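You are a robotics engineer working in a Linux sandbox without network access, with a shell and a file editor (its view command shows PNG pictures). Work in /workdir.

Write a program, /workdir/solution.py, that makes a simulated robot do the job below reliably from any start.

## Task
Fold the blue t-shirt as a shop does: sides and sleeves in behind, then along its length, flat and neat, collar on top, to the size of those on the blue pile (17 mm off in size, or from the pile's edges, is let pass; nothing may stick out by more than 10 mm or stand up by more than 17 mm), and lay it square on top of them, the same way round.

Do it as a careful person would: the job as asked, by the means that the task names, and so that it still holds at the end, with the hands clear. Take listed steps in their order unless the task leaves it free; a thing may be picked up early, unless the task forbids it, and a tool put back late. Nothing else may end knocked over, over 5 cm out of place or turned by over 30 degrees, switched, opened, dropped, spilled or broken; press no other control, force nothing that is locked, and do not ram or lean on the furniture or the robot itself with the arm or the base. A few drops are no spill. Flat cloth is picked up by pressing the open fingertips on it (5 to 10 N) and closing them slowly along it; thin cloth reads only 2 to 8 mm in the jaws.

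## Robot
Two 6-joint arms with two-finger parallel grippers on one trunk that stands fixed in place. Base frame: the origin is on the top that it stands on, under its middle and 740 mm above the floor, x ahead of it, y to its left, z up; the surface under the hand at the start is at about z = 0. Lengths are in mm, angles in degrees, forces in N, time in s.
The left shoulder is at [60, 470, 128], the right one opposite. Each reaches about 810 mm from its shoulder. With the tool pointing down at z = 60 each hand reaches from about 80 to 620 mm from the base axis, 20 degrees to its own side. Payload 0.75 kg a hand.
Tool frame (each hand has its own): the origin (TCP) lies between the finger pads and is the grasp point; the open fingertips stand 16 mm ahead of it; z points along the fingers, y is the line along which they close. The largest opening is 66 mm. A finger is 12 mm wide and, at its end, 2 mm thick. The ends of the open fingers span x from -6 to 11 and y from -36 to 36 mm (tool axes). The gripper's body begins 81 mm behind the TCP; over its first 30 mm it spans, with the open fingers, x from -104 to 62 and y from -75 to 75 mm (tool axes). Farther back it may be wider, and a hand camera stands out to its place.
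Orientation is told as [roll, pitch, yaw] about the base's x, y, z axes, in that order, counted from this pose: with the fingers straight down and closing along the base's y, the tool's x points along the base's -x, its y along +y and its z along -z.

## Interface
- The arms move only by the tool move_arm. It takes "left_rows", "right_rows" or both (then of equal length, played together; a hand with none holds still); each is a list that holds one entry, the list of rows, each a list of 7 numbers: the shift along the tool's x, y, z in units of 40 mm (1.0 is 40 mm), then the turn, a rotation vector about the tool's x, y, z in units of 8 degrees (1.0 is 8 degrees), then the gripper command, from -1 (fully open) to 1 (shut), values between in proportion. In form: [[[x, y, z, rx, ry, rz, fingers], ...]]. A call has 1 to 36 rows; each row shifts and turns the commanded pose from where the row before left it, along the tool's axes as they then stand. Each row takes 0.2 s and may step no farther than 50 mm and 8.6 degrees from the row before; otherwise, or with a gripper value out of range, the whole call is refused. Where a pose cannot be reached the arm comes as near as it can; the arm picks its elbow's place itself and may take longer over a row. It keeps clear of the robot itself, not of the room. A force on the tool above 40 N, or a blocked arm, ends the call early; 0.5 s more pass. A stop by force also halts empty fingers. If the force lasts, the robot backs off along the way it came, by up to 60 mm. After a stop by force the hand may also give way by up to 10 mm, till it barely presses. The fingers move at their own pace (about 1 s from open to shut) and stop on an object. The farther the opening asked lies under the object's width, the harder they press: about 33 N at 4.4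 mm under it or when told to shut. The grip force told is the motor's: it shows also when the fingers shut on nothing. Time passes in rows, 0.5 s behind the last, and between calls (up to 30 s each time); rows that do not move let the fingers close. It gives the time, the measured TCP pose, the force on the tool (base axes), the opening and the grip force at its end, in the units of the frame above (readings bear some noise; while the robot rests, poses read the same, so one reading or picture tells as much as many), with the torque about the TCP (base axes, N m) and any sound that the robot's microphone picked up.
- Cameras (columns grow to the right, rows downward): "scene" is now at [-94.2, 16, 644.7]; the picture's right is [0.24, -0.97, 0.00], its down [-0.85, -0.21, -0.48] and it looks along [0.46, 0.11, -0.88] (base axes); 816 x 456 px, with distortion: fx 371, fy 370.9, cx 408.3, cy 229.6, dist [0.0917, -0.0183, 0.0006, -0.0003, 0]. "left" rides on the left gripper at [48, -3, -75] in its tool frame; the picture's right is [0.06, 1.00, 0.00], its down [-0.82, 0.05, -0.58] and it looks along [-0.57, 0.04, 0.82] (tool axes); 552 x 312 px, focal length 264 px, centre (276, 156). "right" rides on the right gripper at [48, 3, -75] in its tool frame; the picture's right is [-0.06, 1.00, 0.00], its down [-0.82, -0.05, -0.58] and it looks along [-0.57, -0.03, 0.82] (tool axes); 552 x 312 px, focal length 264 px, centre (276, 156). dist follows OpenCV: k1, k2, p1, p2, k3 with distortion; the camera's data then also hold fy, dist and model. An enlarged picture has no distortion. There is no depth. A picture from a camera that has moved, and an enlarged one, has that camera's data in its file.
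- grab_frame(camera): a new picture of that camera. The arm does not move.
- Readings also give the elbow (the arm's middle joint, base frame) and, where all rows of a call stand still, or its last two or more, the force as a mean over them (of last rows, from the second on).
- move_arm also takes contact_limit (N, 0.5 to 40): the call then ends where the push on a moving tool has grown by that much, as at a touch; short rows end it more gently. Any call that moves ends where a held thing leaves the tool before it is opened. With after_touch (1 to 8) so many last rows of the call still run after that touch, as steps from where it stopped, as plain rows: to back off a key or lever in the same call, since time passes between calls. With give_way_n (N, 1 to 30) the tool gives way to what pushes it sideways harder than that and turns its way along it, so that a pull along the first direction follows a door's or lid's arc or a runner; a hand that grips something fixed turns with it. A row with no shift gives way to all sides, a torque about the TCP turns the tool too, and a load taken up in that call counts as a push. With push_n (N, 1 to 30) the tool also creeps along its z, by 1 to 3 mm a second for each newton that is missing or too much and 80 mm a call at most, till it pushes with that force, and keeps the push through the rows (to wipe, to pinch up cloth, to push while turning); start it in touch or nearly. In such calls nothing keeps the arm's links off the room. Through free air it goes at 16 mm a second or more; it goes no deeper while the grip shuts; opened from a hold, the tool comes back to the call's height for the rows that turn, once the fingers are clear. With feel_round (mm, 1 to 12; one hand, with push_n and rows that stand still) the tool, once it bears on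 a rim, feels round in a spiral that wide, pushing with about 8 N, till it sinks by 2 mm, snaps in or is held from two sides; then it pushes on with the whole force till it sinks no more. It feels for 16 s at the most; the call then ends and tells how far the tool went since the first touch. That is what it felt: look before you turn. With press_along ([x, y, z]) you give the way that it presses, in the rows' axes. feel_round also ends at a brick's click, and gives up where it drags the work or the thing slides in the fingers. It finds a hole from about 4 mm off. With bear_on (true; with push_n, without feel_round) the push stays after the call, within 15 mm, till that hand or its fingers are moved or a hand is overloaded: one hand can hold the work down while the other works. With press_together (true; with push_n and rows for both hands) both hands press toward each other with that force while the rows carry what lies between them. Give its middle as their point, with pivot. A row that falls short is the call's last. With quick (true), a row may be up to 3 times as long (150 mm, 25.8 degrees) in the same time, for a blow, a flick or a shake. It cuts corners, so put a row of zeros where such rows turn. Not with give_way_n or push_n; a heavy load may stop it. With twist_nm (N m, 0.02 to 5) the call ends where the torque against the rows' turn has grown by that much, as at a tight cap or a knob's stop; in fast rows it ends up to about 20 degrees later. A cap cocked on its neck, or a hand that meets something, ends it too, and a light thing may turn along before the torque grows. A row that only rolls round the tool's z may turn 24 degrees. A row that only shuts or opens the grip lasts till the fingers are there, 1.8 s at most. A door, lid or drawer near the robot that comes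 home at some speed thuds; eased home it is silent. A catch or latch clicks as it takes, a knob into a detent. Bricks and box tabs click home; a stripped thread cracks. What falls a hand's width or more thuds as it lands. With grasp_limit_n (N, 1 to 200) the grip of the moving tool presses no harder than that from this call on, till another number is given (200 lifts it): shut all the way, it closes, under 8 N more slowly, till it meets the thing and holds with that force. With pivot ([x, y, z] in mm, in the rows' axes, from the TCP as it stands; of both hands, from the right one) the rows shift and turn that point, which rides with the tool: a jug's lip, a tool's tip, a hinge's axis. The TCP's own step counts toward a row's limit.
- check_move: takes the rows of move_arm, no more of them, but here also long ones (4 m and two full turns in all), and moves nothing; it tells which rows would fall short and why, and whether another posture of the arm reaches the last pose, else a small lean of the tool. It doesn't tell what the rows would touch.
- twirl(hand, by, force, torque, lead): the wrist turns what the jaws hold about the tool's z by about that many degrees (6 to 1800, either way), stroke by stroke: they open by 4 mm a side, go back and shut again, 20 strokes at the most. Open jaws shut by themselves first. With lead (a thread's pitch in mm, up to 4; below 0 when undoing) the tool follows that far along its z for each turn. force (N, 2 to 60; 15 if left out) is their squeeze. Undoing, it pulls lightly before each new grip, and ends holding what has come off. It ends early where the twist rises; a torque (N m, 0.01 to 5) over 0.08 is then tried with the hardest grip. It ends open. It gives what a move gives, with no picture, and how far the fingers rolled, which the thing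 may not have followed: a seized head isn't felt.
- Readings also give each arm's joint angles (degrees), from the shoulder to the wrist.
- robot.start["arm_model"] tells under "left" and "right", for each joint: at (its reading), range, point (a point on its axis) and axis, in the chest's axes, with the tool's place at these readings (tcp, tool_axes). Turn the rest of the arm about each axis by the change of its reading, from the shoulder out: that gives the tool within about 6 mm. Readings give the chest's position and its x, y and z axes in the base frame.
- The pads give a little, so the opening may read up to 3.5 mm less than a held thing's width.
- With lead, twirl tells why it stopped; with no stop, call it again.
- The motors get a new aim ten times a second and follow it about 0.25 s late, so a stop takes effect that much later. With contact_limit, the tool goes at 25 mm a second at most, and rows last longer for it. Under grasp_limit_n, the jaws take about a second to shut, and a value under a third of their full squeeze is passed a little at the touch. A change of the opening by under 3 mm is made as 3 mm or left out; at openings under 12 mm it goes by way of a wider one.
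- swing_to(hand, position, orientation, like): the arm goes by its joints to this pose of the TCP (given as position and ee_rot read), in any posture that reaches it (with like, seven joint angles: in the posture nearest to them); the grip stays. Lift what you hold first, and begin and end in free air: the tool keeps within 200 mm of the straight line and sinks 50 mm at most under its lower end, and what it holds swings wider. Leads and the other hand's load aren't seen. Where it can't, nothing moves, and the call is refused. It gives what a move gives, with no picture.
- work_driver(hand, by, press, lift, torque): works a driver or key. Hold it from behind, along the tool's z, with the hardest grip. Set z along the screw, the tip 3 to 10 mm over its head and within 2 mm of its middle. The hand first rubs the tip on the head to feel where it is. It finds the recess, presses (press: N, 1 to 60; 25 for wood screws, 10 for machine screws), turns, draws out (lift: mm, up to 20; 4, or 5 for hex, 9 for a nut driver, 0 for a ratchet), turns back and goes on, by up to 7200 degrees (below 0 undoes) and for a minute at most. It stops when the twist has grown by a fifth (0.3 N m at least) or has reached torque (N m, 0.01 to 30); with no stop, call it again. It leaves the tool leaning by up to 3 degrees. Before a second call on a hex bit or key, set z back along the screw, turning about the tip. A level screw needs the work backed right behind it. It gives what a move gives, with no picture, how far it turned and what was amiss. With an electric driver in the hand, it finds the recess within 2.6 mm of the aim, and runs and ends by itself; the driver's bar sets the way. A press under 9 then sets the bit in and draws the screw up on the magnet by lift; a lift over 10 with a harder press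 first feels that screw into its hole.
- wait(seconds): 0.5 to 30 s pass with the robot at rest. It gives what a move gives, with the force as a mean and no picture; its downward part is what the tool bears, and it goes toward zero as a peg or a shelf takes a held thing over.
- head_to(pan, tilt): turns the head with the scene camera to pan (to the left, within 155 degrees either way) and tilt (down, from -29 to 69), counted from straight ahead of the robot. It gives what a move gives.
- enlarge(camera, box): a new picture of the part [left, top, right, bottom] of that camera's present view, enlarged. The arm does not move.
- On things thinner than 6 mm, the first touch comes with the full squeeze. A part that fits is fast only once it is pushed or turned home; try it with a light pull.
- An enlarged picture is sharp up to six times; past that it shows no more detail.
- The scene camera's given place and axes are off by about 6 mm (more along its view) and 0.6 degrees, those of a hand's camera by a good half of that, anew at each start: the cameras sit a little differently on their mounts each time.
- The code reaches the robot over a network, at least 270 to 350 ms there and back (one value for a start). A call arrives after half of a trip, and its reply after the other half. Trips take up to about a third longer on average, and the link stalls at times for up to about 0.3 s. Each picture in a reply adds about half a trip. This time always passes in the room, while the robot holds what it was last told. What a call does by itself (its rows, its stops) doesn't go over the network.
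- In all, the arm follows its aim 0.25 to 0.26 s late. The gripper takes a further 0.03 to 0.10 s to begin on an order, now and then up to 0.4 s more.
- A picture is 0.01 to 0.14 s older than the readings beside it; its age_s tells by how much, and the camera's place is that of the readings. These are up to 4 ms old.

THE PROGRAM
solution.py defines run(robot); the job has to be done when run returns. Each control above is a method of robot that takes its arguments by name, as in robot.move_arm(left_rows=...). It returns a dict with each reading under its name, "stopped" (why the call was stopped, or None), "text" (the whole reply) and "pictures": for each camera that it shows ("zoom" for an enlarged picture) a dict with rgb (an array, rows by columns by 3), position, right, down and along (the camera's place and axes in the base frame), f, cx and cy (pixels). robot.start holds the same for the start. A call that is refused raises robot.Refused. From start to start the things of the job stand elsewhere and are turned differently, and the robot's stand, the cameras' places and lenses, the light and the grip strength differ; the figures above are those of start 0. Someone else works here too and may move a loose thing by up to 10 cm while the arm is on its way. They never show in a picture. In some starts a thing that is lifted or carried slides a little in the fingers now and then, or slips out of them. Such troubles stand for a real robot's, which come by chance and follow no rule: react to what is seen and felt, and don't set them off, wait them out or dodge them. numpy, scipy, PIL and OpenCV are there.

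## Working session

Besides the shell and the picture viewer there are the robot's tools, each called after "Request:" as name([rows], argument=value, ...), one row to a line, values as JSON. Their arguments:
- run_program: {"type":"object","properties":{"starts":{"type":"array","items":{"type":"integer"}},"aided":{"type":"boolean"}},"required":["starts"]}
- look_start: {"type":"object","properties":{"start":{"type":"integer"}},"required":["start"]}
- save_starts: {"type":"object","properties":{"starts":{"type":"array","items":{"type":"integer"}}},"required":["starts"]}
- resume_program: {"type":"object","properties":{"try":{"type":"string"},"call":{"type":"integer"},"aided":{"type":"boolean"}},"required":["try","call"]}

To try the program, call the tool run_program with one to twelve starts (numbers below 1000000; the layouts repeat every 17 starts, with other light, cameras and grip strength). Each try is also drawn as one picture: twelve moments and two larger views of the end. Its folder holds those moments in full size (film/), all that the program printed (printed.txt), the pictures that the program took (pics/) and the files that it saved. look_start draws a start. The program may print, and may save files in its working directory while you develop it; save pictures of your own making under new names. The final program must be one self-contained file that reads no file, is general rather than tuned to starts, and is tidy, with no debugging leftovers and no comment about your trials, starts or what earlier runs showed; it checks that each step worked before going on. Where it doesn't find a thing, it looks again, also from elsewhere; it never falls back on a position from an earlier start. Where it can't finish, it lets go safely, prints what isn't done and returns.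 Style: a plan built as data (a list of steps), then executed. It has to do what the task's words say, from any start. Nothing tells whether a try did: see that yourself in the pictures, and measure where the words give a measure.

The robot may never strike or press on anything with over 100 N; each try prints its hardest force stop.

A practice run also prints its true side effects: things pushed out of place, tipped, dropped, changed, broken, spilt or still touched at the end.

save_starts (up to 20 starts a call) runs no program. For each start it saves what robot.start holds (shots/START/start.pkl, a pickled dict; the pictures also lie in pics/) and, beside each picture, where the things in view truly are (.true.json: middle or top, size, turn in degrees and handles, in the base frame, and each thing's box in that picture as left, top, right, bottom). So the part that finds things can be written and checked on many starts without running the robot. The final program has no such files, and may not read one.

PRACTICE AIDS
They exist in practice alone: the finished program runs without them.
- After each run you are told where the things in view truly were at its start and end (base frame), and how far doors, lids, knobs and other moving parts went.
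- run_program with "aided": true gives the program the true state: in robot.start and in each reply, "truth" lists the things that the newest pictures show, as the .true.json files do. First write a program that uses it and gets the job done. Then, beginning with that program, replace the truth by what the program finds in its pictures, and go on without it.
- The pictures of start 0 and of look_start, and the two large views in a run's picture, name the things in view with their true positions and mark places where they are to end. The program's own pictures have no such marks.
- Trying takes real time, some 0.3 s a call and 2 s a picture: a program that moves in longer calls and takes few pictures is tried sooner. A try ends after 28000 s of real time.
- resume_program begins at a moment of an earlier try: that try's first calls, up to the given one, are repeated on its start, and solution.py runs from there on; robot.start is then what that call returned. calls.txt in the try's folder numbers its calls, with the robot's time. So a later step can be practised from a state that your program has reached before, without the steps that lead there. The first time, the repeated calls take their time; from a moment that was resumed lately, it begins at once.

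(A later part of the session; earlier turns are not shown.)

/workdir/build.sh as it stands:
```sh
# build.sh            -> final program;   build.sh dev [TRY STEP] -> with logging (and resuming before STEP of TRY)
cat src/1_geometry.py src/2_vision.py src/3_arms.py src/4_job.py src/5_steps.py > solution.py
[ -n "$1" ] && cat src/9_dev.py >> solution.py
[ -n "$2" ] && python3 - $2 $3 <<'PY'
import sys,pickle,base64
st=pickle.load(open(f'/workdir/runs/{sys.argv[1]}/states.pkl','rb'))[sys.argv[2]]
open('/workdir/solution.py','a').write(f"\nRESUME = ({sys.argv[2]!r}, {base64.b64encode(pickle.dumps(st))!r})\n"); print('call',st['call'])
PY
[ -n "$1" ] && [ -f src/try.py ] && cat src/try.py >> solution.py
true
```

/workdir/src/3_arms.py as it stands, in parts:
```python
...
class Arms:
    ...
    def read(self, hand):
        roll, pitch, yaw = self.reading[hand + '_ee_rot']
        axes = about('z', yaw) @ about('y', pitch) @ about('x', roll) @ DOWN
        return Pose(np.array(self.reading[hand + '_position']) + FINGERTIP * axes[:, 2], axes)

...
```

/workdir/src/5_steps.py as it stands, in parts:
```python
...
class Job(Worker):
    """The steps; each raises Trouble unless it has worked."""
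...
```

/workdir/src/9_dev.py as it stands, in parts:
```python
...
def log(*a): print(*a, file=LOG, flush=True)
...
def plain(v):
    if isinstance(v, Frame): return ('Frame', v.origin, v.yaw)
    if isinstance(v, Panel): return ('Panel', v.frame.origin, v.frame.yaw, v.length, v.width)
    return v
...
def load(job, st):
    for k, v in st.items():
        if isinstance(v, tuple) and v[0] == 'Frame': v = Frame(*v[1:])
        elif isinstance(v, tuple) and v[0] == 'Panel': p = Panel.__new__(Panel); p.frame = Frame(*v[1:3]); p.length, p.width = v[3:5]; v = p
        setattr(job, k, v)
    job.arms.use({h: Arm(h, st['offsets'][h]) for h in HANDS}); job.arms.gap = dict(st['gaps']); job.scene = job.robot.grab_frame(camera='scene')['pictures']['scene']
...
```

Request:
run_program(starts=[152,169,148,136,149,150,139,142,141,145,151,138], aided=true)

```text
start 152: the program crashed; ended at 108 s after 63 calls; force stops 0; side effects: none; picture: runs/031_start152/film.png
truly, at the start (base frame, mm): blue t-shirt middle [248.0, 188.0, 2.0], its own corners (two of the hem, then the upper outer ends) [[-29.0, 258.0, 2.0], [94.0, -52.0, 2.0], [447.0, -4.0, 3.0], [261.0, 465.0, 3.0]], the middle of its top edge [436.0, 263.0, 2.0], 100% lying open; folded blue t-shirt middle [72.0, -223.0, 31.0], turned -72.0 degrees; folded blue t-shirt middle [85.0, -224.0, 10.0], turned -74.0 degrees
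truly, at the end (base frame, mm): blue t-shirt middle [348.0, 84.0, 8.0], its own corners (two of the hem, then the upper outer ends) [[130.0, 64.0, 2.0], [124.0, 68.0, 6.0], [474.0, 149.0, 6.0], [450.0, 10.0, 1.0]], the middle of its top edge [544.0, 93.0, 2.0], 48% lying open; folded blue t-shirt middle [72.0, -223.0, 31.0], turned -72.0 degrees; folded blue t-shirt middle [85.0, -224.0, 10.0], turned -74.0 degrees
Traceback (most recent call last):
  File "solution.py", line 1053, in run
    _run(Spy(robot)); j = JOB[0]
    ~~~~^^^^^^^^^^^^
  File "solution.py", line 979, in run
    step.action(job)
    ~~~~~~~~~~~^^^^^
  File "solution.py", line 1039, in action
    save(job, step.action.__name__); step.action(job)
    ~~~~^^^^^^^^^^^^^^^^^^^^^^^^^^^
  File "solution.py", line 1016, in save
    st = {k: plain(v) for k, v in job.__dict__.items() if k not in ('robot', 'arms', 'scene', 'zoom') and not k.endswith('_patch')}
             ~~~~~^^^
  File "solution.py", line 1013, in plain
    if isinstance(v, Panel): return ('Panel', v.frame.origin, v.frame.yaw, v.length, v.base_width, v.taper)
                                                                                     ^^^^^^^^^^^^
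AttributeError: 'Panel' object has no attribute 'base_width'

start 169: the program crashed; ended at 118 s after 67 calls; force stops 0; side effects: none; picture: runs/031_start169/film.png
truly, at the start (base frame, mm): blue t-shirt middle [248.0, 188.0, 2.0], its own corners (two of the hem, then the upper outer ends) [[-29.0, 258.0, 2.0], [94.0, -52.0, 2.0], [447.0, -4.0, 3.0], [261.0, 465.0, 3.0]], the middle of its top edge [436.0, 263.0, 2.0], 100% lying open; folded blue t-shirt middle [72.0, -223.0, 31.0], turned -72.0 degrees; folded blue t-shirt middle [85.0, -224.0, 10.0], turned -74.0 degrees
truly, at the end (base frame, mm): blue t-shirt middle [353.0, 79.0, 7.0], its own corners (two of the hem, then the upper outer ends) [[145.0, 38.0, 1.0], [127.0, 61.0, 4.0], [478.0, 144.0, 7.0], [465.0, 38.0, 1.0]], the middle of its top edge [547.0, 87.0, 2.0], 48% lying open; folded blue t-shirt middle [72.0, -223.0, 31.0], turned -72.0 degrees; folded blue t-shirt middle [85.0, -224.0, 10.0], turned -74.0 degrees
Traceback (most recent call last):
  File "solution.py", line 1053, in run
    _run(Spy(robot)); j = JOB[0]
    ~~~~^^^^^^^^^^^^
  File "solution.py", line 979, in run
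    step.action(job)
    ~~~~~~~~~~~^^^^^
  File "solution.py", line 1039, in action
    save(job, step.action.__name__); step.action(job)
    ~~~~^^^^^^^^^^^^^^^^^^^^^^^^^^^
  File "solution.py", line 1016, in save
    st = {k: plain(v) for k, v in job.__dict__.items() if k not in ('robot', 'arms', 'scene', 'zoom') and not k.endswith('_patch')}
             ~~~~~^^^
  File "solution.py", line 1013, in plain
    if isinstance(v, Panel): return ('Panel', v.frame.origin, v.frame.yaw, v.length, v.base_width, v.taper)
                                                                                     ^^^^^^^^^^^^
AttributeError: 'Panel' object has no attribute 'base_width'

start 148: the program crashed; ended at 111 s after 64 calls; force stops 0; side effects: none; picture: runs/031_start148/film.png
truly, at the start (base frame, mm): blue t-shirt middle [271.0, 131.0, 2.0], its own corners (two of the hem, then the upper outer ends) [[1.0, 222.0, 2.0], [99.0, -96.0, 2.0], [455.0, -77.0, 3.0], [305.0, 405.0, 2.0]], the middle of its top edge [465.0, 190.0, 2.0], 100% lying open; folded blue t-shirt middle [263.0, -305.0, 31.0], turned -114.0 degrees; folded blue t-shirt middle [268.0, -311.0, 10.0], turned -117.0 degrees
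truly, at the end (base frame, mm): blue t-shirt middle [352.0, 96.0, 7.0], its own corners (two of the hem, then the upper outer ends) [[124.0, 93.0, 2.0], [126.0, 82.0, 4.0], [478.0, 161.0, 10.0], [452.0, 32.0, 1.0]], the middle of its top edge [550.0, 109.0, 2.0], 47% lying open; folded blue t-shirt middle [263.0, -305.0, 31.0], turned -114.0 degrees; folded blue t-shirt middle [268.0, -311.0, 10.0], turned -117.0 degrees
Traceback (most recent call last):
  File "solution.py", line 1053, in run
    _run(Spy(robot)); j = JOB[0]
    ~~~~^^^^^^^^^^^^
  File "solution.py", line 979, in run
    step.action(job)
    ~~~~~~~~~~~^^^^^
  File "solution.py", line 1039, in action
    save(job, step.action.__name__); step.action(job)
    ~~~~^^^^^^^^^^^^^^^^^^^^^^^^^^^
  File "solution.py", line 1016, in save
    st = {k: plain(v) for k, v in job.__dict__.items() if k not in ('robot', 'arms', 'scene', 'zoom') and not k.endswith('_patch')}
             ~~~~~^^^
  File "solution.py", line 1013, in plain
    if isinstance(v, Panel): return ('Panel', v.frame.origin, v.frame.yaw, v.length, v.base_width, v.taper)
                                                                                     ^^^^^^^^^^^^
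AttributeError: 'Panel' object has no attribute 'base_width'

start 136: the program crashed; ended at 108 s after 63 calls; force stops 0; side effects: none; picture: runs/031_start136/film.png
truly, at the start (base frame, mm): blue t-shirt middle [290.0, 169.0, 2.0], its own corners (two of the hem, then the upper outer ends) [[40.0, 306.0, 2.0], [80.0, -24.0, 2.0], [434.0, -68.0, 3.0], [374.0, 433.0, 3.0]], the middle of its top edge [491.0, 193.0, 2.0], 100% lying open; folded blue t-shirt middle [136.0, -213.0, 31.0], turned -72.0 degrees; folded blue t-shirt middle [150.0, -214.0, 10.0], turned -74.0 degrees
truly, at the end (base frame, mm): blue t-shirt middle [364.0, 89.0, 7.0], its own corners (two of the hem, then the upper outer ends) [[151.0, 67.0, 1.0], [137.0, 82.0, 5.0], [485.0, 160.0, 6.0], [474.0, 23.0, 1.0]], the middle of its top edge [560.0, 94.0, 2.0], 48% lying open; folded blue t-shirt middle [136.0, -213.0, 31.0], turned -72.0 degrees; folded blue t-shirt middle [150.0, -214.0, 10.0], turned -74.0 degrees
Traceback (most recent call last):
  File "solution.py", line 1053, in run
    _run(Spy(robot)); j = JOB[0]
    ~~~~^^^^^^^^^^^^
  File "solution.py", line 979, in run
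    step.action(job)
    ~~~~~~~~~~~^^^^^
  File "solution.py", line 1039, in action
    save(job, step.action.__name__); step.action(job)
    ~~~~^^^^^^^^^^^^^^^^^^^^^^^^^^^
  File "solution.py", line 1016, in save
    st = {k: plain(v) for k, v in job.__dict__.items() if k not in ('robot', 'arms', 'scene', 'zoom') and not k.endswith('_patch')}
             ~~~~~^^^
  File "solution.py", line 1013, in plain
    if isinstance(v, Panel): return ('Panel', v.frame.origin, v.frame.yaw, v.length, v.base_width, v.taper)
                                                                                     ^^^^^^^^^^^^
AttributeError: 'Panel' object has no attribute 'base_width'

start 149: the program crashed; ended at 130 s after 68 calls; force stops 0; side effects: none; picture: runs/031_start149/film.png
truly, at the start (base frame, mm): blue t-shirt middle [262.0, 162.0, 2.0], its own corners (two of the hem, then the upper outer ends) [[-14.0, 234.0, 2.0], [106.0, -77.0, 2.0], [460.0, -32.0, 3.0], [277.0, 439.0, 3.0]], the middle of its top edge [451.0, 236.0, 2.0], 100% lying open; folded blue t-shirt middle [160.0, -218.0, 31.0], turned -72.0 degrees; folded blue t-shirt middle [173.0, -218.0, 10.0], turned -75.0 degrees
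truly, at the end (base frame, mm): blue t-shirt middle [356.0, 91.0, 7.0], its own corners (two of the hem, then the upper outer ends) [[140.0, 84.0, 1.0], [131.0, 89.0, 6.0], [480.0, 152.0, 7.0], [463.0, 28.0, 1.0]], the middle of its top edge [554.0, 88.0, 2.0], 49% lying open; folded blue t-shirt middle [160.0, -218.0, 31.0], turned -72.0 degrees; folded blue t-shirt middle [173.0, -218.0, 10.0], turned -75.0 degrees
Traceback (most recent call last):
  File "solution.py", line 1053, in run
    _run(Spy(robot)); j = JOB[0]
    ~~~~^^^^^^^^^^^^
  File "solution.py", line 979, in run
    step.action(job)
    ~~~~~~~~~~~^^^^^
  File "solution.py", line 1039, in action
    save(job, step.action.__name__); step.action(job)
    ~~~~^^^^^^^^^^^^^^^^^^^^^^^^^^^
  File "solution.py", line 1016, in save
    st = {k: plain(v) for k, v in job.__dict__.items() if k not in ('robot', 'arms', 'scene', 'zoom') and not k.endswith('_patch')}
             ~~~~~^^^
  File "solution.py", line 1013, in plain
    if isinstance(v, Panel): return ('Panel', v.frame.origin, v.frame.yaw, v.length, v.base_width, v.taper)
                                                                                     ^^^^^^^^^^^^
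AttributeError: 'Panel' object has no attribute 'base_width'

start 150: the program crashed; ended at 119 s after 67 calls; force stops 0; side effects: none; picture: runs/031_start150/film.png
truly, at the start (base frame, mm): blue t-shirt middle [276.0, 171.0, 2.0], its own corners (two of the hem, then the upper outer ends) [[-4.0, 226.0, 2.0], [134.0, -77.0, 2.0], [485.0, -11.0, 3.0], [275.0, 448.0, 3.0]], the middle of its top edge [460.0, 255.0, 2.0], 100% lying open; folded blue t-shirt middle [89.0, -184.0, 31.0], turned -92.0 degrees; folded blue t-shirt middle [100.0, -194.0, 10.0], turned -94.0 degrees
truly, at the end (base frame, mm): blue t-shirt middle [361.0, 93.0, 7.0], its own corners (two of the hem, then the upper outer ends) [[142.0, 85.0, 1.0], [133.0, 96.0, 6.0], [487.0, 161.0, 10.0], [467.0, 22.0, 1.0]], the middle of its top edge [559.0, 91.0, 2.0], 48% lying open; folded blue t-shirt middle [89.0, -184.0, 31.0], turned -92.0 degrees; folded blue t-shirt middle [100.0, -194.0, 10.0], turned -94.0 degrees
Traceback (most recent call last):
  File "solution.py", line 1053, in run
    _run(Spy(robot)); j = JOB[0]
    ~~~~^^^^^^^^^^^^
  File "solution.py", line 979, in run
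    step.action(job)
    ~~~~~~~~~~~^^^^^
  File "solution.py", line 1039, in action
    save(job, step.action.__name__); step.action(job)
    ~~~~^^^^^^^^^^^^^^^^^^^^^^^^^^^
  File "solution.py", line 1016, in save
    st = {k: plain(v) for k, v in job.__dict__.items() if k not in ('robot', 'arms', 'scene', 'zoom') and not k.endswith('_patch')}
             ~~~~~^^^
  File "solution.py", line 1013, in plain
    if isinstance(v, Panel): return ('Panel', v.frame.origin, v.frame.yaw, v.length, v.base_width, v.taper)
                                                                                     ^^^^^^^^^^^^
AttributeError: 'Panel' object has no attribute 'base_width'

start 139: the program crashed; ended at 117 s after 69 calls; force stops 0; side effects: none; picture: runs/031_start139/film.png
truly, at the start (base frame, mm): blue t-shirt middle [299.0, 110.0, 2.0], its own corners (two of the hem, then the upper outer ends) [[81.0, 295.0, 2.0], [55.0, -37.0, 2.0], [394.0, -150.0, 3.0], [433.0, 353.0, 3.0]], the middle of its top edge [501.0, 95.0, 2.0], 100% lying open; folded blue t-shirt middle [108.0, -236.0, 31.0], turned -94.0 degrees; folded blue t-shirt middle [117.0, -249.0, 10.0], turned -97.0 degrees
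truly, at the end (base frame, mm): blue t-shirt middle [354.0, 95.0, 8.0], its own corners (two of the hem, then the upper outer ends) [[132.0, 93.0, 2.0], [128.0, 75.0, 2.0], [479.0, 163.0, 16.0], [455.0, 52.0, 1.0]], the middle of its top edge [555.0, 99.0, 2.0], 49% lying open; folded blue t-shirt middle [108.0, -236.0, 31.0], turned -94.0 degrees; folded blue t-shirt middle [117.0, -249.0, 10.0], turned -97.0 degrees
Traceback (most recent call last):
  File "solution.py", line 1053, in run
    _run(Spy(robot)); j = JOB[0]
    ~~~~^^^^^^^^^^^^
  File "solution.py", line 979, in run
    step.action(job)
    ~~~~~~~~~~~^^^^^
  File "solution.py", line 1039, in action
    save(job, step.action.__name__); step.action(job)
    ~~~~^^^^^^^^^^^^^^^^^^^^^^^^^^^
  File "solution.py", line 1016, in save
    st = {k: plain(v) for k, v in job.__dict__.items() if k not in ('robot', 'arms', 'scene', 'zoom') and not k.endswith('_patch')}
             ~~~~~^^^
  File "solution.py", line 1013, in plain
    if isinstance(v, Panel): return ('Panel', v.frame.origin, v.frame.yaw, v.length, v.base_width, v.taper)
                                                                                     ^^^^^^^^^^^^
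AttributeError: 'Panel' object has no attribute 'base_width'

start 142: the program crashed; ended at 107 s after 63 calls; force stops 0; side effects: none; picture: runs/031_start142/film.png
truly, at the start (base frame, mm): blue t-shirt middle [293.0, 178.0, 2.0], its own corners (two of the hem, then the upper outer ends) [[46.0, 321.0, 2.0], [79.0, -11.0, 2.0], [431.0, -62.0, 2.0], [383.0, 440.0, 3.0]], the middle of its top edge [495.0, 197.0, 2.0], 100% lying open; folded blue t-shirt middle [214.0, -211.0, 31.0], turned -106.0 degrees; folded blue t-shirt middle [221.0, -222.0, 10.0], turned -108.0 degrees
truly, at the end (base frame, mm): blue t-shirt middle [357.0, 93.0, 7.0], its own corners (two of the hem, then the upper outer ends) [[142.0, 72.0, 1.0], [132.0, 83.0, 6.0], [480.0, 160.0, 11.0], [460.0, 37.0, 1.0]], the middle of its top edge [553.0, 96.0, 2.0], 48% lying open; folded blue t-shirt middle [214.0, -211.0, 31.0], turned -106.0 degrees; folded blue t-shirt middle [221.0, -222.0, 10.0], turned -108.0 degrees
Traceback (most recent call last):
  File "solution.py", line 1053, in run
    _run(Spy(robot)); j = JOB[0]
    ~~~~^^^^^^^^^^^^
  File "solution.py", line 979, in run
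    step.action(job)
    ~~~~~~~~~~~^^^^^
  File "solution.py", line 1039, in action
    save(job, step.action.__name__); step.action(job)
    ~~~~^^^^^^^^^^^^^^^^^^^^^^^^^^^
  File "solution.py", line 1016, in save
    st = {k: plain(v) for k, v in job.__dict__.items() if k not in ('robot', 'arms', 'scene', 'zoom') and not k.endswith('_patch')}
             ~~~~~^^^
  File "solution.py", line 1013, in plain
    if isinstance(v, Panel): return ('Panel', v.frame.origin, v.frame.yaw, v.length, v.base_width, v.taper)
                                                                                     ^^^^^^^^^^^^
AttributeError: 'Panel' object has no attribute 'base_width'

start 141: the program crashed; ended at 116 s after 62 calls; force stops 0; side effects: none; picture: runs/031_start141/film.png
truly, at the start (base frame, mm): blue t-shirt middle [277.0, 122.0, 2.0], its own corners (two of the hem, then the upper outer ends) [[9.0, 220.0, 2.0], [98.0, -101.0, 2.0], [455.0, -91.0, 3.0], [320.0, 395.0, 3.0]], the middle of its top edge [472.0, 176.0, 2.0], 100% lying open; folded blue t-shirt middle [168.0, -257.0, 31.0], turned -114.0 degrees; folded blue t-shirt middle [173.0, -264.0, 10.0], turned -117.0 degrees
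truly, at the end (base frame, mm): blue t-shirt middle [353.0, 88.0, 7.0], its own corners (two of the hem, then the upper outer ends) [[132.0, 92.0, 2.0], [125.0, 84.0, 4.0], [477.0, 153.0, 13.0], [450.0, 12.0, 1.0]], the middle of its top edge [552.0, 84.0, 2.0], 49% lying open; folded blue t-shirt middle [168.0, -257.0, 31.0], turned -114.0 degrees; folded blue t-shirt middle [173.0, -264.0, 10.0], turned -117.0 degrees
Traceback (most recent call last):
  File "solution.py", line 1053, in run
    _run(Spy(robot)); j = JOB[0]
    ~~~~^^^^^^^^^^^^
  File "solution.py", line 979, in run
    step.action(job)
    ~~~~~~~~~~~^^^^^
  File "solution.py", line 1039, in action
    save(job, step.action.__name__); step.action(job)
    ~~~~^^^^^^^^^^^^^^^^^^^^^^^^^^^
  File "solution.py", line 1016, in save
    st = {k: plain(v) for k, v in job.__dict__.items() if k not in ('robot', 'arms', 'scene', 'zoom') and not k.endswith('_patch')}
             ~~~~~^^^
  File "solution.py", line 1013, in plain
    if isinstance(v, Panel): return ('Panel', v.frame.origin, v.frame.yaw, v.length, v.base_width, v.taper)
                                                                                     ^^^^^^^^^^^^
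AttributeError: 'Panel' object has no attribute 'base_width'

start 145: the program crashed; ended at 120 s after 68 calls; force stops 0; side effects: none; picture: runs/031_start145/film.png
truly, at the start (base frame, mm): blue t-shirt middle [286.0, 111.0, 2.0], its own corners (two of the hem, then the upper outer ends) [[18.0, 209.0, 2.0], [107.0, -112.0, 2.0], [464.0, -102.0, 3.0], [329.0, 384.0, 3.0]], the middle of its top edge [481.0, 165.0, 2.0], 100% lying open; folded blue t-shirt middle [201.0, -236.0, 31.0], turned -113.0 degrees; folded blue t-shirt middle [206.0, -242.0, 10.0], turned -115.0 degrees
truly, at the end (base frame, mm): blue t-shirt middle [357.0, 99.0, 7.0], its own corners (two of the hem, then the upper outer ends) [[140.0, 85.0, 1.0], [131.0, 95.0, 5.0], [484.0, 162.0, 12.0], [459.0, 35.0, 1.0]], the middle of its top edge [555.0, 98.0, 2.0], 49% lying open; folded blue t-shirt middle [201.0, -236.0, 31.0], turned -113.0 degrees; folded blue t-shirt middle [206.0, -242.0, 10.0], turned -115.0 degrees
Traceback (most recent call last):
  File "solution.py", line 1053, in run
    _run(Spy(robot)); j = JOB[0]
    ~~~~^^^^^^^^^^^^
  File "solution.py", line 979, in run
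    step.action(job)
    ~~~~~~~~~~~^^^^^
  File "solution.py", line 1039, in action
    save(job, step.action.__name__); step.action(job)
    ~~~~^^^^^^^^^^^^^^^^^^^^^^^^^^^
  File "solution.py", line 1016, in save
    st = {k: plain(v) for k, v in job.__dict__.items() if k not in ('robot', 'arms', 'scene', 'zoom') and not k.endswith('_patch')}
             ~~~~~^^^
  File "solution.py", line 1013, in plain
    if isinstance(v, Panel): return ('Panel', v.frame.origin, v.frame.yaw, v.length, v.base_width, v.taper)
                                                                                     ^^^^^^^^^^^^
AttributeError: 'Panel' object has no attribute 'base_width'

start 151: the program crashed; ended at 117 s after 69 calls; force stops 0; side effects: none; picture: runs/031_start151/film.png
truly, at the start (base frame, mm): blue t-shirt middle [276.0, 142.0, 2.0], its own corners (two of the hem, then the upper outer ends) [[15.0, 257.0, 2.0], [84.0, -69.0, 2.0], [441.0, -81.0, 3.0], [336.0, 413.0, 3.0]], the middle of its top edge [474.0, 184.0, 2.0], 100% lying open; folded blue t-shirt middle [246.0, -283.0, 31.0], turned -63.0 degrees; folded blue t-shirt middle [258.0, -289.0, 10.0], turned -66.0 degrees
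truly, at the end (base frame, mm): blue t-shirt middle [348.0, 96.0, 7.0], its own corners (two of the hem, then the upper outer ends) [[134.0, 83.0, 1.0], [120.0, 92.0, 4.0], [478.0, 157.0, 9.0], [458.0, 39.0, 1.0]], the middle of its top edge [543.0, 95.0, 2.0], 50% lying open; folded blue t-shirt middle [246.0, -283.0, 31.0], turned -63.0 degrees; folded blue t-shirt middle [258.0, -289.0, 10.0], turned -66.0 degrees
Traceback (most recent call last):
  File "solution.py", line 1053, in run
    _run(Spy(robot)); j = JOB[0]
    ~~~~^^^^^^^^^^^^
  File "solution.py", line 979, in run
    step.action(job)
    ~~~~~~~~~~~^^^^^
  File "solution.py", line 1039, in action
    save(job, step.action.__name__); step.action(job)
    ~~~~^^^^^^^^^^^^^^^^^^^^^^^^^^^
  File "solution.py", line 1016, in save
    st = {k: plain(v) for k, v in job.__dict__.items() if k not in ('robot', 'arms', 'scene', 'zoom') and not k.endswith('_patch')}
             ~~~~~^^^
  File "solution.py", line 1013, in plain
    if isinstance(v, Panel): return ('Panel', v.frame.origin, v.frame.yaw, v.length, v.base_width, v.taper)
                                                                                     ^^^^^^^^^^^^
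AttributeError: 'Panel' object has no attribute 'base_width'

start 138: the program crashed; ended at 116 s after 68 calls; force stops 0; side effects: none; picture: runs/031_start138/film.png
truly, at the start (base frame, mm): blue t-shirt middle [279.0, 216.0, 2.0], its own corners (two of the hem, then the upper outer ends) [[16.0, 328.0, 2.0], [90.0, 3.0, 2.0], [446.0, -5.0, 3.0], [335.0, 488.0, 3.0]], the middle of its top edge [477.0, 261.0, 2.0], 100% lying open; folded blue t-shirt middle [182.0, -240.0, 31.0], turned -83.0 degrees; folded blue t-shirt middle [196.0, -242.0, 10.0], turned -86.0 degrees
truly, at the end (base frame, mm): blue t-shirt middle [352.0, 90.0, 7.0], its own corners (two of the hem, then the upper outer ends) [[134.0, 86.0, 2.0], [129.0, 88.0, 6.0], [485.0, 152.0, 6.0], [448.0, 27.0, 1.0]], the middle of its top edge [549.0, 86.0, 2.0], 49% lying open; folded blue t-shirt middle [182.0, -240.0, 31.0], turned -83.0 degrees; folded blue t-shirt middle [196.0, -242.0, 10.0], turned -86.0 degrees
Traceback (most recent call last):
  File "solution.py", line 1053, in run
    _run(Spy(robot)); j = JOB[0]
    ~~~~^^^^^^^^^^^^
  File "solution.py", line 979, in run
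    step.action(job)
    ~~~~~~~~~~~^^^^^
  File "solution.py", line 1039, in action
    save(job, step.action.__name__); step.action(job)
    ~~~~^^^^^^^^^^^^^^^^^^^^^^^^^^^
  File "solution.py", line 1016, in save
    st = {k: plain(v) for k, v in job.__dict__.items() if k not in ('robot', 'arms', 'scene', 'zoom') and not k.endswith('_patch')}
             ~~~~~^^^
  File "solution.py", line 1013, in plain
    if isinstance(v, Panel): return ('Panel', v.frame.origin, v.frame.yaw, v.length, v.base_width, v.taper)
                                                                                     ^^^^^^^^^^^^
AttributeError: 'Panel' object has no attribute 'base_width'
```

```bash
cd /workdir; python3 - <<'EOF'
p='src/9_dev.py'; s=open(p).read()
s=s.replace("v.length, v.base_width, v.taper)","v.length, v.width)").replace("p.length, p.base_width, p.taper = v[3:]","p.length, p.width = v[3:5]")
open(p,'w').write(s)
EOF
sh build.sh dev; python3 dev/dry.py 0 14 2>&1 | cut -c1-170 | tail -20; tail -3 /tmp/log.txt | cut -c1-170; grep -c . /tmp/log.txt; cat src/try.py | head -30
```

```text
===== 0
The shirt lies folded and square on the pile.
===== 14
The shirt lies folded and square on the pile.
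   r aim=[62.2, -217.4, 67.1] lag=[0.0, -0.0, -0.0] F=[0, 0, 3] w=40.0 r=[-0.1, -24.0, -162.0]
271 overhead/drag/park t=294.9
   r aim=[340.0, -440.0, 220.0] lag=[-0.2, -0.2, 0.1] F=[0, 0, 3] w=40.0 r=[-0.1, -0.0, 90.0]
459
def truth_line(self, tag):
    T = self.robot.enlarge(camera='scene', box=[300, 100, 816, 456]).get('truth')
    if not T: return
    P = max([t for t in T if t['name'].startswith('folded')], key=lambda t: t['centre'][2]); F = Frame(P['centre'], P['yaw'] + 90); S = [t for t in T if t['name'] == 'blue t-shirt'][0]
    k = F.local(np.array(S['corners'])); h = F.local(np.array(S['own_corners'][:2])).mean(0); f, n = k[k[:, 0] > 0].mean(0), k[k[:, 0] < 0].mean(0)
    log('TRUE %s far %+.0f %+.0f near %+.0f %+.0f hem %+.0f %+.0f top %.0f' % (tag, *f, *n, *h, S['top_z']))
_mp = Job.measure_packet
def measure_packet(self):
    p = _mp(self); truth_line(self, 'seen collar %+.0f fold %+.0f ahead %+.0f turn %+.0f reach %.0f %.0f |' % (p.collar_left, p.fold_left, p.far_edge - FAR_EDGE, p.turn, *p.reach)); return p
Job.measure_packet = measure_packet
_pp = Job.push_pile
def push_pile(self, hand, s, depth):
    log('PUSH', hand, round(depth), r1(self.pile.origin[:2]), round(self.pile.yaw)); _pp(self, hand, s, depth)
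Job.push_pile = push_pile
_over = overhead
def overhead(j, name='over.pkl'):
    _over(j, name)
    pile = j.pile; k = int(abs(pile.origin[0] * 1000)) % 3
    s, way = [(-65, -12 * pile.along), (55, 12 * pile.along), (-65, 12 * pile.across)][k]
    log('TRUE extra drag', ['toward near', 'toward far', 'fold to left'][k])
    j.drag(j.touch_pose(s, 0, 12, way), way); raw = len(RAW); j.measure_packet(); del RAW[raw:]
```

```bash
cd /workdir; python3 - <<'EOF'
p='src/try.py'; s=open(p).read()
s=s.replace("_mp = Job.measure_packet\n","""_tl = truth_line
def truth_line(self, tag):
    try: _tl(self, tag)
    except Exception as e: log('TRUE', tag, 'n/a', repr(e))
_mp = Job.measure_packet
""")
open(p,'w').write(s)
EOF
sh build.sh dev; python3 dev/dry.py 3 2>&1 | cut -c1-170 | tail -5
```

```text
===== 3
The shirt lies folded and square on the pile.
```

Request:
run_program(starts=[152,169,148,136,149,150,139,142,141,145,151,138], aided=true)

```text
start 152: the program crashed; ended at 349 s after 179 calls; force stops 0; side effects: club tee is still touched; picture: runs/032_start152/film.png
truly, at the start (base frame, mm): blue t-shirt middle [248.0, 188.0, 2.0], its own corners (two of the hem, then the upper outer ends) [[-29.0, 258.0, 2.0], [94.0, -52.0, 2.0], [447.0, -4.0, 3.0], [261.0, 465.0, 3.0]], the middle of its top edge [436.0, 263.0, 2.0], 100% lying open; folded blue t-shirt middle [72.0, -223.0, 31.0], turned -72.0 degrees; folded blue t-shirt middle [85.0, -224.0, 10.0], turned -74.0 degrees
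truly, at the end (base frame, mm): blue t-shirt middle [256.0, -379.0, 62.0], its own corners (two of the hem, then the upper outer ends) [[162.0, -219.0, 46.0], [163.0, -311.0, 45.0], [264.0, -464.0, 26.0], [326.0, -392.0, 1.0]], the middle of its top edge [338.0, -497.0, 140.0], 29% lying open; folded blue t-shirt middle [62.0, -265.0, 31.0], turned -90.0 degrees; folded blue t-shirt middle [80.0, -264.0, 10.0], turned -90.0 degrees
ry to DLASCL parameter number  4 had an illegal value
 ** On entry to DLASCL parameter number  4 had an illegal value
 ** On entry to DLASCL parameter number  4 had an illegal value
 ** On entry to DLASCL parameter number  4 had an illegal value
 ** On entry to DLASCL parameter number  5 had an illegal value
 ** On entry to DLASCL parameter number  4 had an illegal value
Traceback (most recent call last):
  File "solution.py", line 1053, in run
    _run(Spy(robot)); j = JOB[0]
    ~~~~^^^^^^^^^^^^
  File "solution.py", line 979, in run
    step.action(job)
    ~~~~~~~~~~~^^^^^
  File "solution.py", line 1039, in action
    save(job, step.action.__name__); step.action(job)
                                     ~~~~~~~~~~~^^^^^
  File "solution.py", line 947, in inspect
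    packet = self.measure_packet()
  File "solution.py", line 1068, in measure_packet
    p = _mp(self); truth_line(self, 'seen collar %+.0f fold %+.0f ahead %+.0f turn %+.0f reach %.0f %.0f |' % (p.collar_left, p.fold_left, p.far_edge - FAR_EDGE, p.turn, *p.reach)); return p
  File "solution.py", line 930, in measure_packet
    return Packet(self.find(self.pile.origin, self.pile, (-190, 230), (-180, 180), PILE_TOP + 20), self.pile)
  File "solution.py", line 286, in __init__
    axis = np.polyfit([top[0], middle[0]], [top[1], middle[1]], 1)
numpy.linalg.LinAlgError: SVD did not converge in Linear Least Squares

start 169: the program ran to its end; ended at 374 s after 175 calls; force stops 0; side effects: none; picture: runs/032_start169/film.png
truly, at the start (base frame, mm): blue t-shirt middle [248.0, 188.0, 2.0], its own corners (two of the hem, then the upper outer ends) [[-29.0, 258.0, 2.0], [94.0, -52.0, 2.0], [447.0, -4.0, 3.0], [261.0, 465.0, 3.0]], the middle of its top edge [436.0, 263.0, 2.0], 100% lying open; folded blue t-shirt middle [72.0, -223.0, 31.0], turned -72.0 degrees; folded blue t-shirt middle [85.0, -224.0, 10.0], turned -74.0 degrees
truly, at the end (base frame, mm): blue t-shirt middle [56.0, -263.0, 53.0], its own corners (two of the hem, then the upper outer ends) [[143.0, -222.0, 48.0], [151.0, -278.0, 50.0], [101.0, -195.0, 59.0], [99.0, -318.0, 52.0]], the middle of its top edge [173.0, -260.0, 43.0], 28% lying open; folded blue t-shirt middle [62.0, -261.0, 31.0], turned -88.0 degrees; folded blue t-shirt middle [80.0, -258.0, 10.0], turned -87.0 degrees
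The shirt lies folded and square on the pile.

start 148: the program ran to its end; ended at 304 s after 149 calls; force stops 0; side effects: none; picture: runs/032_start148/film.png
truly, at the start (base frame, mm): blue t-shirt middle [271.0, 131.0, 2.0], its own corners (two of the hem, then the upper outer ends) [[1.0, 222.0, 2.0], [99.0, -96.0, 2.0], [455.0, -77.0, 3.0], [305.0, 405.0, 2.0]], the middle of its top edge [465.0, 190.0, 2.0], 100% lying open; folded blue t-shirt middle [263.0, -305.0, 31.0], turned -114.0 degrees; folded blue t-shirt middle [268.0, -311.0, 10.0], turned -117.0 degrees
truly, at the end (base frame, mm): blue t-shirt middle [258.0, -269.0, 54.0], its own corners (two of the hem, then the upper outer ends) [[370.0, -243.0, 46.0], [360.0, -297.0, 49.0], [303.0, -207.0, 67.0], [281.0, -323.0, 51.0]], the middle of its top edge [361.0, -270.0, 48.0], 24% lying open; folded blue t-shirt middle [273.0, -271.0, 31.0], turned -91.0 degrees; folded blue t-shirt middle [284.0, -280.0, 10.0], turned -93.0 degrees
The shirt lies folded and square on the pile.

start 136: the program ran to its end; ended at 405 s after 191 calls; force stops 1, the hardest at 40 N; side effects: club tee is still touched; picture: runs/032_start136/film.png
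truly, at the start (base frame, mm): blue t-shirt middle [290.0, 169.0, 2.0], its own corners (two of the hem, then the upper outer ends) [[40.0, 306.0, 2.0], [80.0, -24.0, 2.0], [434.0, -68.0, 3.0], [374.0, 433.0, 3.0]], the middle of its top edge [491.0, 193.0, 2.0], 100% lying open; folded blue t-shirt middle [136.0, -213.0, 31.0], turned -72.0 degrees; folded blue t-shirt middle [150.0, -214.0, 10.0], turned -74.0 degrees
truly, at the end (base frame, mm): blue t-shirt middle [284.0, -380.0, 60.0], its own corners (two of the hem, then the upper outer ends) [[216.0, -340.0, 2.0], [230.0, -238.0, 43.0], [203.0, -382.0, 19.0], [415.0, -445.0, 17.0]], the middle of its top edge [338.0, -463.0, 122.0], 23% lying open; folded blue t-shirt middle [136.0, -213.0, 31.0], turned -71.0 degrees; folded blue t-shirt middle [150.0, -214.0, 10.0], turned -74.0 degrees
Could not square it up: stopped in row 3 (right hand): the force on the tool passed its limit at 40 N (the readings are from after the stop); the commanded pose is now the measured one.
solution.py:1060: RuntimeWarning: Mean of empty slice.
  k = F.local(np.array(S['corners'])); h = F.local(np.array(S['own_corners'][:2])).mean(0); f, n = k[k[:, 0] > 0].mean(0), k[k[:, 0] < 0].mean(0)
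  ret = um.true_divide(
Could not see that it lies square and neat: it lies off the pile's edges.
Not done: see that it lies square and neat.

start 149: the program ran to its end; ended at 320 s after 144 calls; force stops 0; side effects: none; picture: runs/032_start149/film.png
truly, at the start (base frame, mm): blue t-shirt middle [262.0, 162.0, 2.0], its own corners (two of the hem, then the upper outer ends) [[-14.0, 234.0, 2.0], [106.0, -77.0, 2.0], [460.0, -32.0, 3.0], [277.0, 439.0, 3.0]], the middle of its top edge [451.0, 236.0, 2.0], 100% lying open; folded blue t-shirt middle [160.0, -218.0, 31.0], turned -72.0 degrees; folded blue t-shirt middle [173.0, -218.0, 10.0], turned -75.0 degrees
truly, at the end (base frame, mm): blue t-shirt middle [154.0, -219.0, 53.0], its own corners (two of the hem, then the upper outer ends) [[246.0, -181.0, 51.0], [262.0, -218.0, 47.0], [170.0, -146.0, 57.0], [205.0, -263.0, 52.0]], the middle of its top edge [259.0, -185.0, 52.0], 26% lying open; folded blue t-shirt middle [160.0, -218.0, 31.0], turned -72.0 degrees; folded blue t-shirt middle [173.0, -218.0, 10.0], turned -75.0 degrees
The shirt lies folded and square on the pile.

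start 150: the program ran to its end; ended at 288 s after 133 calls; force stops 0; side effects: none; picture: runs/032_start150/film.png
truly, at the start (base frame, mm): blue t-shirt middle [276.0, 171.0, 2.0], its own corners (two of the hem, then the upper outer ends) [[-4.0, 226.0, 2.0], [134.0, -77.0, 2.0], [485.0, -11.0, 3.0], [275.0, 448.0, 3.0]], the middle of its top edge [460.0, 255.0, 2.0], 100% lying open; folded blue t-shirt middle [89.0, -184.0, 31.0], turned -92.0 degrees; folded blue t-shirt middle [100.0, -194.0, 10.0], turned -94.0 degrees
truly, at the end (base frame, mm): blue t-shirt middle [81.0, -184.0, 53.0], its own corners (two of the hem, then the upper outer ends) [[180.0, -172.0, 48.0], [176.0, -210.0, 57.0], [127.0, -125.0, 59.0], [110.0, -253.0, 54.0]], the middle of its top edge [191.0, -189.0, 49.0], 26% lying open; folded blue t-shirt middle [89.0, -184.0, 31.0], turned -92.0 degrees; folded blue t-shirt middle [100.0, -194.0, 10.0], turned -94.0 degrees
The shirt lies folded and square on the pile.

start 139: the program ran to its end; ended at 290 s after 135 calls; force stops 0; side effects: none; picture: runs/032_start139/film.png
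truly, at the start (base frame, mm): blue t-shirt middle [299.0, 110.0, 2.0], its own corners (two of the hem, then the upper outer ends) [[81.0, 295.0, 2.0], [55.0, -37.0, 2.0], [394.0, -150.0, 3.0], [433.0, 353.0, 3.0]], the middle of its top edge [501.0, 95.0, 2.0], 100% lying open; folded blue t-shirt middle [108.0, -236.0, 31.0], turned -94.0 degrees; folded blue t-shirt middle [117.0, -249.0, 10.0], turned -97.0 degrees
truly, at the end (base frame, mm): blue t-shirt middle [96.0, -243.0, 54.0], its own corners (two of the hem, then the upper outer ends) [[193.0, -234.0, 49.0], [184.0, -260.0, 54.0], [157.0, -200.0, 69.0], [121.0, -309.0, 55.0]], the middle of its top edge [203.0, -240.0, 46.0], 25% lying open; folded blue t-shirt middle [107.0, -236.0, 31.0], turned -94.0 degrees; folded blue t-shirt middle [117.0, -249.0, 10.0], turned -97.0 degrees
The shirt lies folded and square on the pile.

start 142: the program ran to its end; ended at 279 s after 135 calls; force stops 0; side effects: none; picture: runs/032_start142/film.png
truly, at the start (base frame, mm): blue t-shirt middle [293.0, 178.0, 2.0], its own corners (two of the hem, then the upper outer ends) [[46.0, 321.0, 2.0], [79.0, -11.0, 2.0], [431.0, -62.0, 2.0], [383.0, 440.0, 3.0]], the middle of its top edge [495.0, 197.0, 2.0], 100% lying open; folded blue t-shirt middle [214.0, -211.0, 31.0], turned -106.0 degrees; folded blue t-shirt middle [221.0, -222.0, 10.0], turned -108.0 degrees
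truly, at the end (base frame, mm): blue t-shirt middle [201.0, -204.0, 53.0], its own corners (two of the hem, then the upper outer ends) [[305.0, -208.0, 46.0], [284.0, -249.0, 55.0], [261.0, -154.0, 59.0], [218.0, -271.0, 54.0]], the middle of its top edge [309.0, -235.0, 43.0], 26% lying open; folded blue t-shirt middle [214.0, -211.0, 31.0], turned -106.0 degrees; folded blue t-shirt middle [221.0, -222.0, 10.0], turned -108.0 degrees
The shirt lies folded and square on the pile.

start 141: the program ran to its end; ended at 290 s after 131 calls; force stops 0; side effects: club tee is still touched; picture: runs/032_start141/film.png
truly, at the start (base frame, mm): blue t-shirt middle [277.0, 122.0, 2.0], its own corners (two of the hem, then the upper outer ends) [[9.0, 220.0, 2.0], [98.0, -101.0, 2.0], [455.0, -91.0, 3.0], [320.0, 395.0, 3.0]], the middle of its top edge [472.0, 176.0, 2.0], 100% lying open; folded blue t-shirt middle [168.0, -257.0, 31.0], turned -114.0 degrees; folded blue t-shirt middle [173.0, -264.0, 10.0], turned -117.0 degrees
truly, at the end (base frame, mm): blue t-shirt middle [349.0, -438.0, 119.0], its own corners (two of the hem, then the upper outer ends) [[337.0, -422.0, 43.0], [332.0, -372.0, 1.0], [377.0, -492.0, 77.0], [352.0, -433.0, 74.0]], the middle of its top edge [364.0, -468.0, 40.0], 13% lying open; folded blue t-shirt middle [168.0, -257.0, 31.0], turned -114.0 degrees; folded blue t-shirt middle [173.0, -264.0, 10.0], turned -117.0 degrees
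The shirt lies folded and square on the pile.
solution.py:1060: RuntimeWarning: Mean of empty slice.
  k = F.local(np.array(S['corners'])); h = F.local(np.array(S['own_corners'][:2])).mean(0); f, n = k[k[:, 0] > 0].mean(0), k[k[:, 0] < 0].mean(0)
  ret = um.true_divide(

start 145: the program ran to its end; ended at 292 s after 138 calls; force stops 0; side effects: none; picture: runs/032_start145/film.png
truly, at the start (base frame, mm): blue t-shirt middle [286.0, 111.0, 2.0], its own corners (two of the hem, then the upper outer ends) [[18.0, 209.0, 2.0], [107.0, -112.0, 2.0], [464.0, -102.0, 3.0], [329.0, 384.0, 3.0]], the middle of its top edge [481.0, 165.0, 2.0], 100% lying open; folded blue t-shirt middle [201.0, -236.0, 31.0], turned -113.0 degrees; folded blue t-shirt middle [206.0, -242.0, 10.0], turned -115.0 degrees
truly, at the end (base frame, mm): blue t-shirt middle [182.0, -221.0, 54.0], its own corners (two of the hem, then the upper outer ends) [[260.0, -259.0, 46.0], [245.0, -292.0, 47.0], [248.0, -180.0, 63.0], [206.0, -273.0, 51.0]], the middle of its top edge [286.0, -267.0, 43.0], 27% lying open; folded blue t-shirt middle [201.0, -236.0, 31.0], turned -112.0 degrees; folded blue t-shirt middle [206.0, -242.0, 10.0], turned -115.0 degrees
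The shirt lies folded and square on the pile.

start 151: the program ran to its end; ended at 268 s after 131 calls; force stops 0; side effects: none; picture: runs/032_start151/film.png
truly, at the start (base frame, mm): blue t-shirt middle [276.0, 142.0, 2.0], its own corners (two of the hem, then the upper outer ends) [[15.0, 257.0, 2.0], [84.0, -69.0, 2.0], [441.0, -81.0, 3.0], [336.0, 413.0, 3.0]], the middle of its top edge [474.0, 184.0, 2.0], 100% lying open; folded blue t-shirt middle [246.0, -283.0, 31.0], turned -63.0 degrees; folded blue t-shirt middle [258.0, -289.0, 10.0], turned -66.0 degrees
truly, at the end (base frame, mm): blue t-shirt middle [231.0, -287.0, 53.0], its own corners (two of the hem, then the upper outer ends) [[312.0, -241.0, 48.0], [328.0, -260.0, 50.0], [245.0, -209.0, 62.0], [278.0, -313.0, 51.0]], the middle of its top edge [335.0, -242.0, 43.0], 27% lying open; folded blue t-shirt middle [246.0, -283.0, 31.0], turned -63.0 degrees; folded blue t-shirt middle [258.0, -289.0, 10.0], turned -66.0 degrees
The shirt lies folded and square on the pile.

start 138: the program ran to its end; ended at 293 s after 139 calls; force stops 0; side effects: none; picture: runs/032_start138/film.png
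truly, at the start (base frame, mm): blue t-shirt middle [279.0, 216.0, 2.0], its own corners (two of the hem, then the upper outer ends) [[16.0, 328.0, 2.0], [90.0, 3.0, 2.0], [446.0, -5.0, 3.0], [335.0, 488.0, 3.0]], the middle of its top edge [477.0, 261.0, 2.0], 100% lying open; folded blue t-shirt middle [182.0, -240.0, 31.0], turned -83.0 degrees; folded blue t-shirt middle [196.0, -242.0, 10.0], turned -86.0 degrees
truly, at the end (base frame, mm): blue t-shirt middle [175.0, -242.0, 52.0], its own corners (two of the hem, then the upper outer ends) [[266.0, -229.0, 52.0], [276.0, -249.0, 53.0], [218.0, -181.0, 60.0], [216.0, -292.0, 52.0]], the middle of its top edge [285.0, -242.0, 48.0], 27% lying open; folded blue t-shirt middle [182.0, -240.0, 31.0], turned -83.0 degrees; folded blue t-shirt middle [196.0, -242.0, 10.0], turned -86.0 degrees
The shirt lies folded and square on the pile.
```

```bash
cd /workdir; for s in 152 169 148 136 149 150 139 142 141 145 151 138; do echo "== $s"; grep "TRUE\|PUSH" runs/032_start$s/log.txt | cut -c1-150; done
```

```text
== 152
PUSH left 20 [77.8, -223.3] 19
PUSH left 20 [75.7, -239.2] 11
PUSH left 5 [72.0, -255.3] 5
TRUE seen collar +19 fold -11 ahead +6 turn +14 reach 126 111 | far +97 +27 near -108 -17 hem +77 +28 top 74
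TRUE seen collar -106 fold -115 ahead +73 turn -32 reach 229 180 | far +181 -114 near +nan +nan hem +95 +2 top 220
TRUE seen collar -98 fold -99 ahead +74 turn -32 reach 229 180 | far +174 -101 near +nan +nan hem +100 +1 top 221
TRUE seen collar -90 fold -86 ahead +75 turn -32 reach 229 180 | far +183 -102 near +nan +nan hem +100 +0 top 221
== 169
PUSH left 20 [73.7, -220.8] 19
PUSH left 20 [69.3, -235.5] 12
PUSH left 7 [66.0, -250.3] 6
TRUE seen collar -3 fold -8 ahead +10 turn +2 reach 121 101 | far +109 +1 near -101 -7 hem +86 +8 top 68
TRUE seen collar -3 fold -8 ahead +11 turn +4 reach 120 101 | far +106 +1 near -102 -8 hem +86 +8 top 69
TRUE seen collar -3 fold -7 ahead +9 turn +2 reach 117 101 | far +102 +2 near -104 -8 hem +85 +8 top 69
TRUE seen collar -3 fold -7 ahead +9 turn +4 reach 117 101 | far +102 +2 near -104 -8 hem +85 +8 top 69
TRUE extra drag toward near
TRUE seen collar -3 fold -7 ahead +8 turn +4 reach 118 101 | far +101 +2 near -105 -8 hem +85 +8 top 69
== 148
PUSH right 20 [259.8, -306.5] -24
PUSH right 15 [267.6, -289.5] -11
TRUE seen collar -2 fold +4 ahead -3 turn -3 reach 127 99 | far +87 -12 near -108 +4 hem +91 +3 top 74
TRUE seen collar -2 fold +4 ahead -3 turn -3 reach 127 99 | far +87 -12 near -108 +4 hem +91 +3 top 74
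TRUE extra drag toward near
TRUE seen collar -4 fold +4 ahead -5 turn -1 reach 127 99 | far +81 -9 near -109 +4 hem +92 +3 top 75
== 136
TRUE seen collar -8 fold +1 ahead +3 turn -4 reach 114 98 | far +94 -8 near -100 +6 hem +91 -12 top 69
TRUE seen collar -15 fold +12 ahead -5 turn -0 reach 172 180 | far +102 -187 near +nan +nan hem +113 -111 top 232
TRUE seen collar -15 fold +12 ahead -6 turn -0 reach 178 180 | far +121 -193 near +nan +nan hem +117 -115 top 225
TRUE seen collar -15 fold +12 ahead -5 turn +2 reach 184 180 | far +119 -188 near +nan +nan hem +118 -114 top 223
TRUE seen collar -15 fold +13 ahead -5 turn -0 reach 187 180 | far +106 -182 near +nan +nan hem +117 -115 top 223
TRUE seen collar -15 fold +13 ahead -4 turn +2 reach 188 180 | far +113 -182 near +nan +nan hem +117 -113 top 222
TRUE extra drag toward near
TRUE seen collar -14 fold +13 ahead -6 turn -0 reach 136 180 | far +92 -180 near +nan +nan hem +58 -100 top 225
== 149
TRUE seen collar +6 fold +0 ahead +8 turn +2 reach 119 101 | far +100 +9 near -99 +5 hem +96 -10 top 68
TRUE seen collar +2 fold +0 ahead +8 turn +2 reach 119 98 | far +100 +5 near -98 +5 hem +96 -11 top 69
TRUE seen collar +2 fold +0 ahead +7 turn +2 reach 119 99 | far +100 +5 near -98 +5 hem +96 -11 top 69
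TRUE extra drag toward near
TRUE seen collar +1 fold +0 ahead +4 turn +2 reach 116 99 | far +92 +4 near -100 +6 hem +95 -11 top 73
== 150
TRUE seen collar -5 fold -3 ahead +3 turn -1 reach 116 96 | far +101 -2 near -104 -3 hem +89 -4 top 68
TRUE seen collar -5 fold -3 ahead +3 turn -1 reach 116 96 | far +101 -2 near -104 -3 hem +89 -4 top 68
TRUE extra drag toward near
TRUE seen collar -5 fold -2 ahead +2 turn -1 reach 116 97 | far +96 -4 near -105 -3 hem +89 -4 top 70
== 139
TRUE seen collar -5 fold -0 ahead -7 turn -2 reach 119 99 | far +101 -22 near -104 -0 hem +83 -5 top 73
TRUE seen collar -5 fold -0 ahead -7 turn -2 reach 119 99 | far +101 -22 near -104 -0 hem +83 -5 top 73
TRUE extra drag toward near
TRUE seen collar -5 fold -0 ahead -5 turn -2 reach 118 98 | far +96 -22 near -107 +1 hem +82 -5 top 75
== 142
TRUE seen collar -5 fold -6 ahead -4 turn -1 reach 126 95 | far +88 -0 near -110 -2 hem +83 +5 top 71
TRUE seen collar -5 fold -6 ahead -4 turn -1 reach 126 95 | far +88 -0 near -110 -2 hem +83 +5 top 71
TRUE extra drag fold to left
TRUE seen collar -5 fold -1 ahead -6 turn -1 reach 126 95 | far +87 +1 near -111 +3 hem +82 +5 top 71
== 141
TRUE seen collar -6 fold -2 ahead +5 turn -2 reach 126 99 | far +102 +3 near -100 +2 hem +85 -12 top 69
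TRUE seen collar -6 fold -2 ahead +5 turn -2 reach 126 99 | far +102 +3 near -100 +2 hem +85 -12 top 69
TRUE extra drag fold to left
TRUE seen collar +4 fold +5 ahead -18 turn -0 reach 126 91 | far +222 -91 near +nan +nan hem +210 -60 top 223
== 145
TRUE seen collar -2 fold +0 ahead -9 turn -3 reach 127 94 | far +88 +7 near -118 +5 hem +63 -17 top 71
TRUE seen collar -2 fold +0 ahead -9 turn -5 reach 127 94 | far +88 +7 near -118 +5 hem +63 -17 top 71
TRUE extra drag toward near
TRUE seen collar -2 fold -0 ahead -13 turn -3 reach 130 94 | far +84 +4 near -121 +7 hem +63 -17 top 72
== 151
TRUE seen collar -2 fold +1 ahead -3 turn -0 reach 124 106 | far +87 +1 near -111 +3 hem +81 -5 top 69
TRUE seen collar -2 fold +1 ahead -3 turn -0 reach 124 106 | far +87 +1 near -111 +3 hem +81 -5 top 69
TRUE extra drag toward far
TRUE seen collar +0 fold -0 ahead -1 turn -0 reach 121 106 | far +88 +1 near -110 +3 hem +81 -5 top 72
== 138
TRUE seen collar -10 fold -2 ahead +1 turn -6 reach 119 105 | far +94 -13 near -103 +5 hem +88 -13 top 67
TRUE seen collar -7 fold -2 ahead +2 turn -4 reach 119 102 | far +95 -9 near -103 +5 hem +88 -10 top 68
TRUE seen collar -7 fold -2 ahead +2 turn -4 reach 119 102 | far +95 -9 near -103 +5 hem +88 -10 top 68
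TRUE extra drag fold to left
TRUE seen collar -7 fold +2 ahead +2 turn -6 reach 119 106 | far +93 -9 near -103 +8 hem +88 -10 top 69
```

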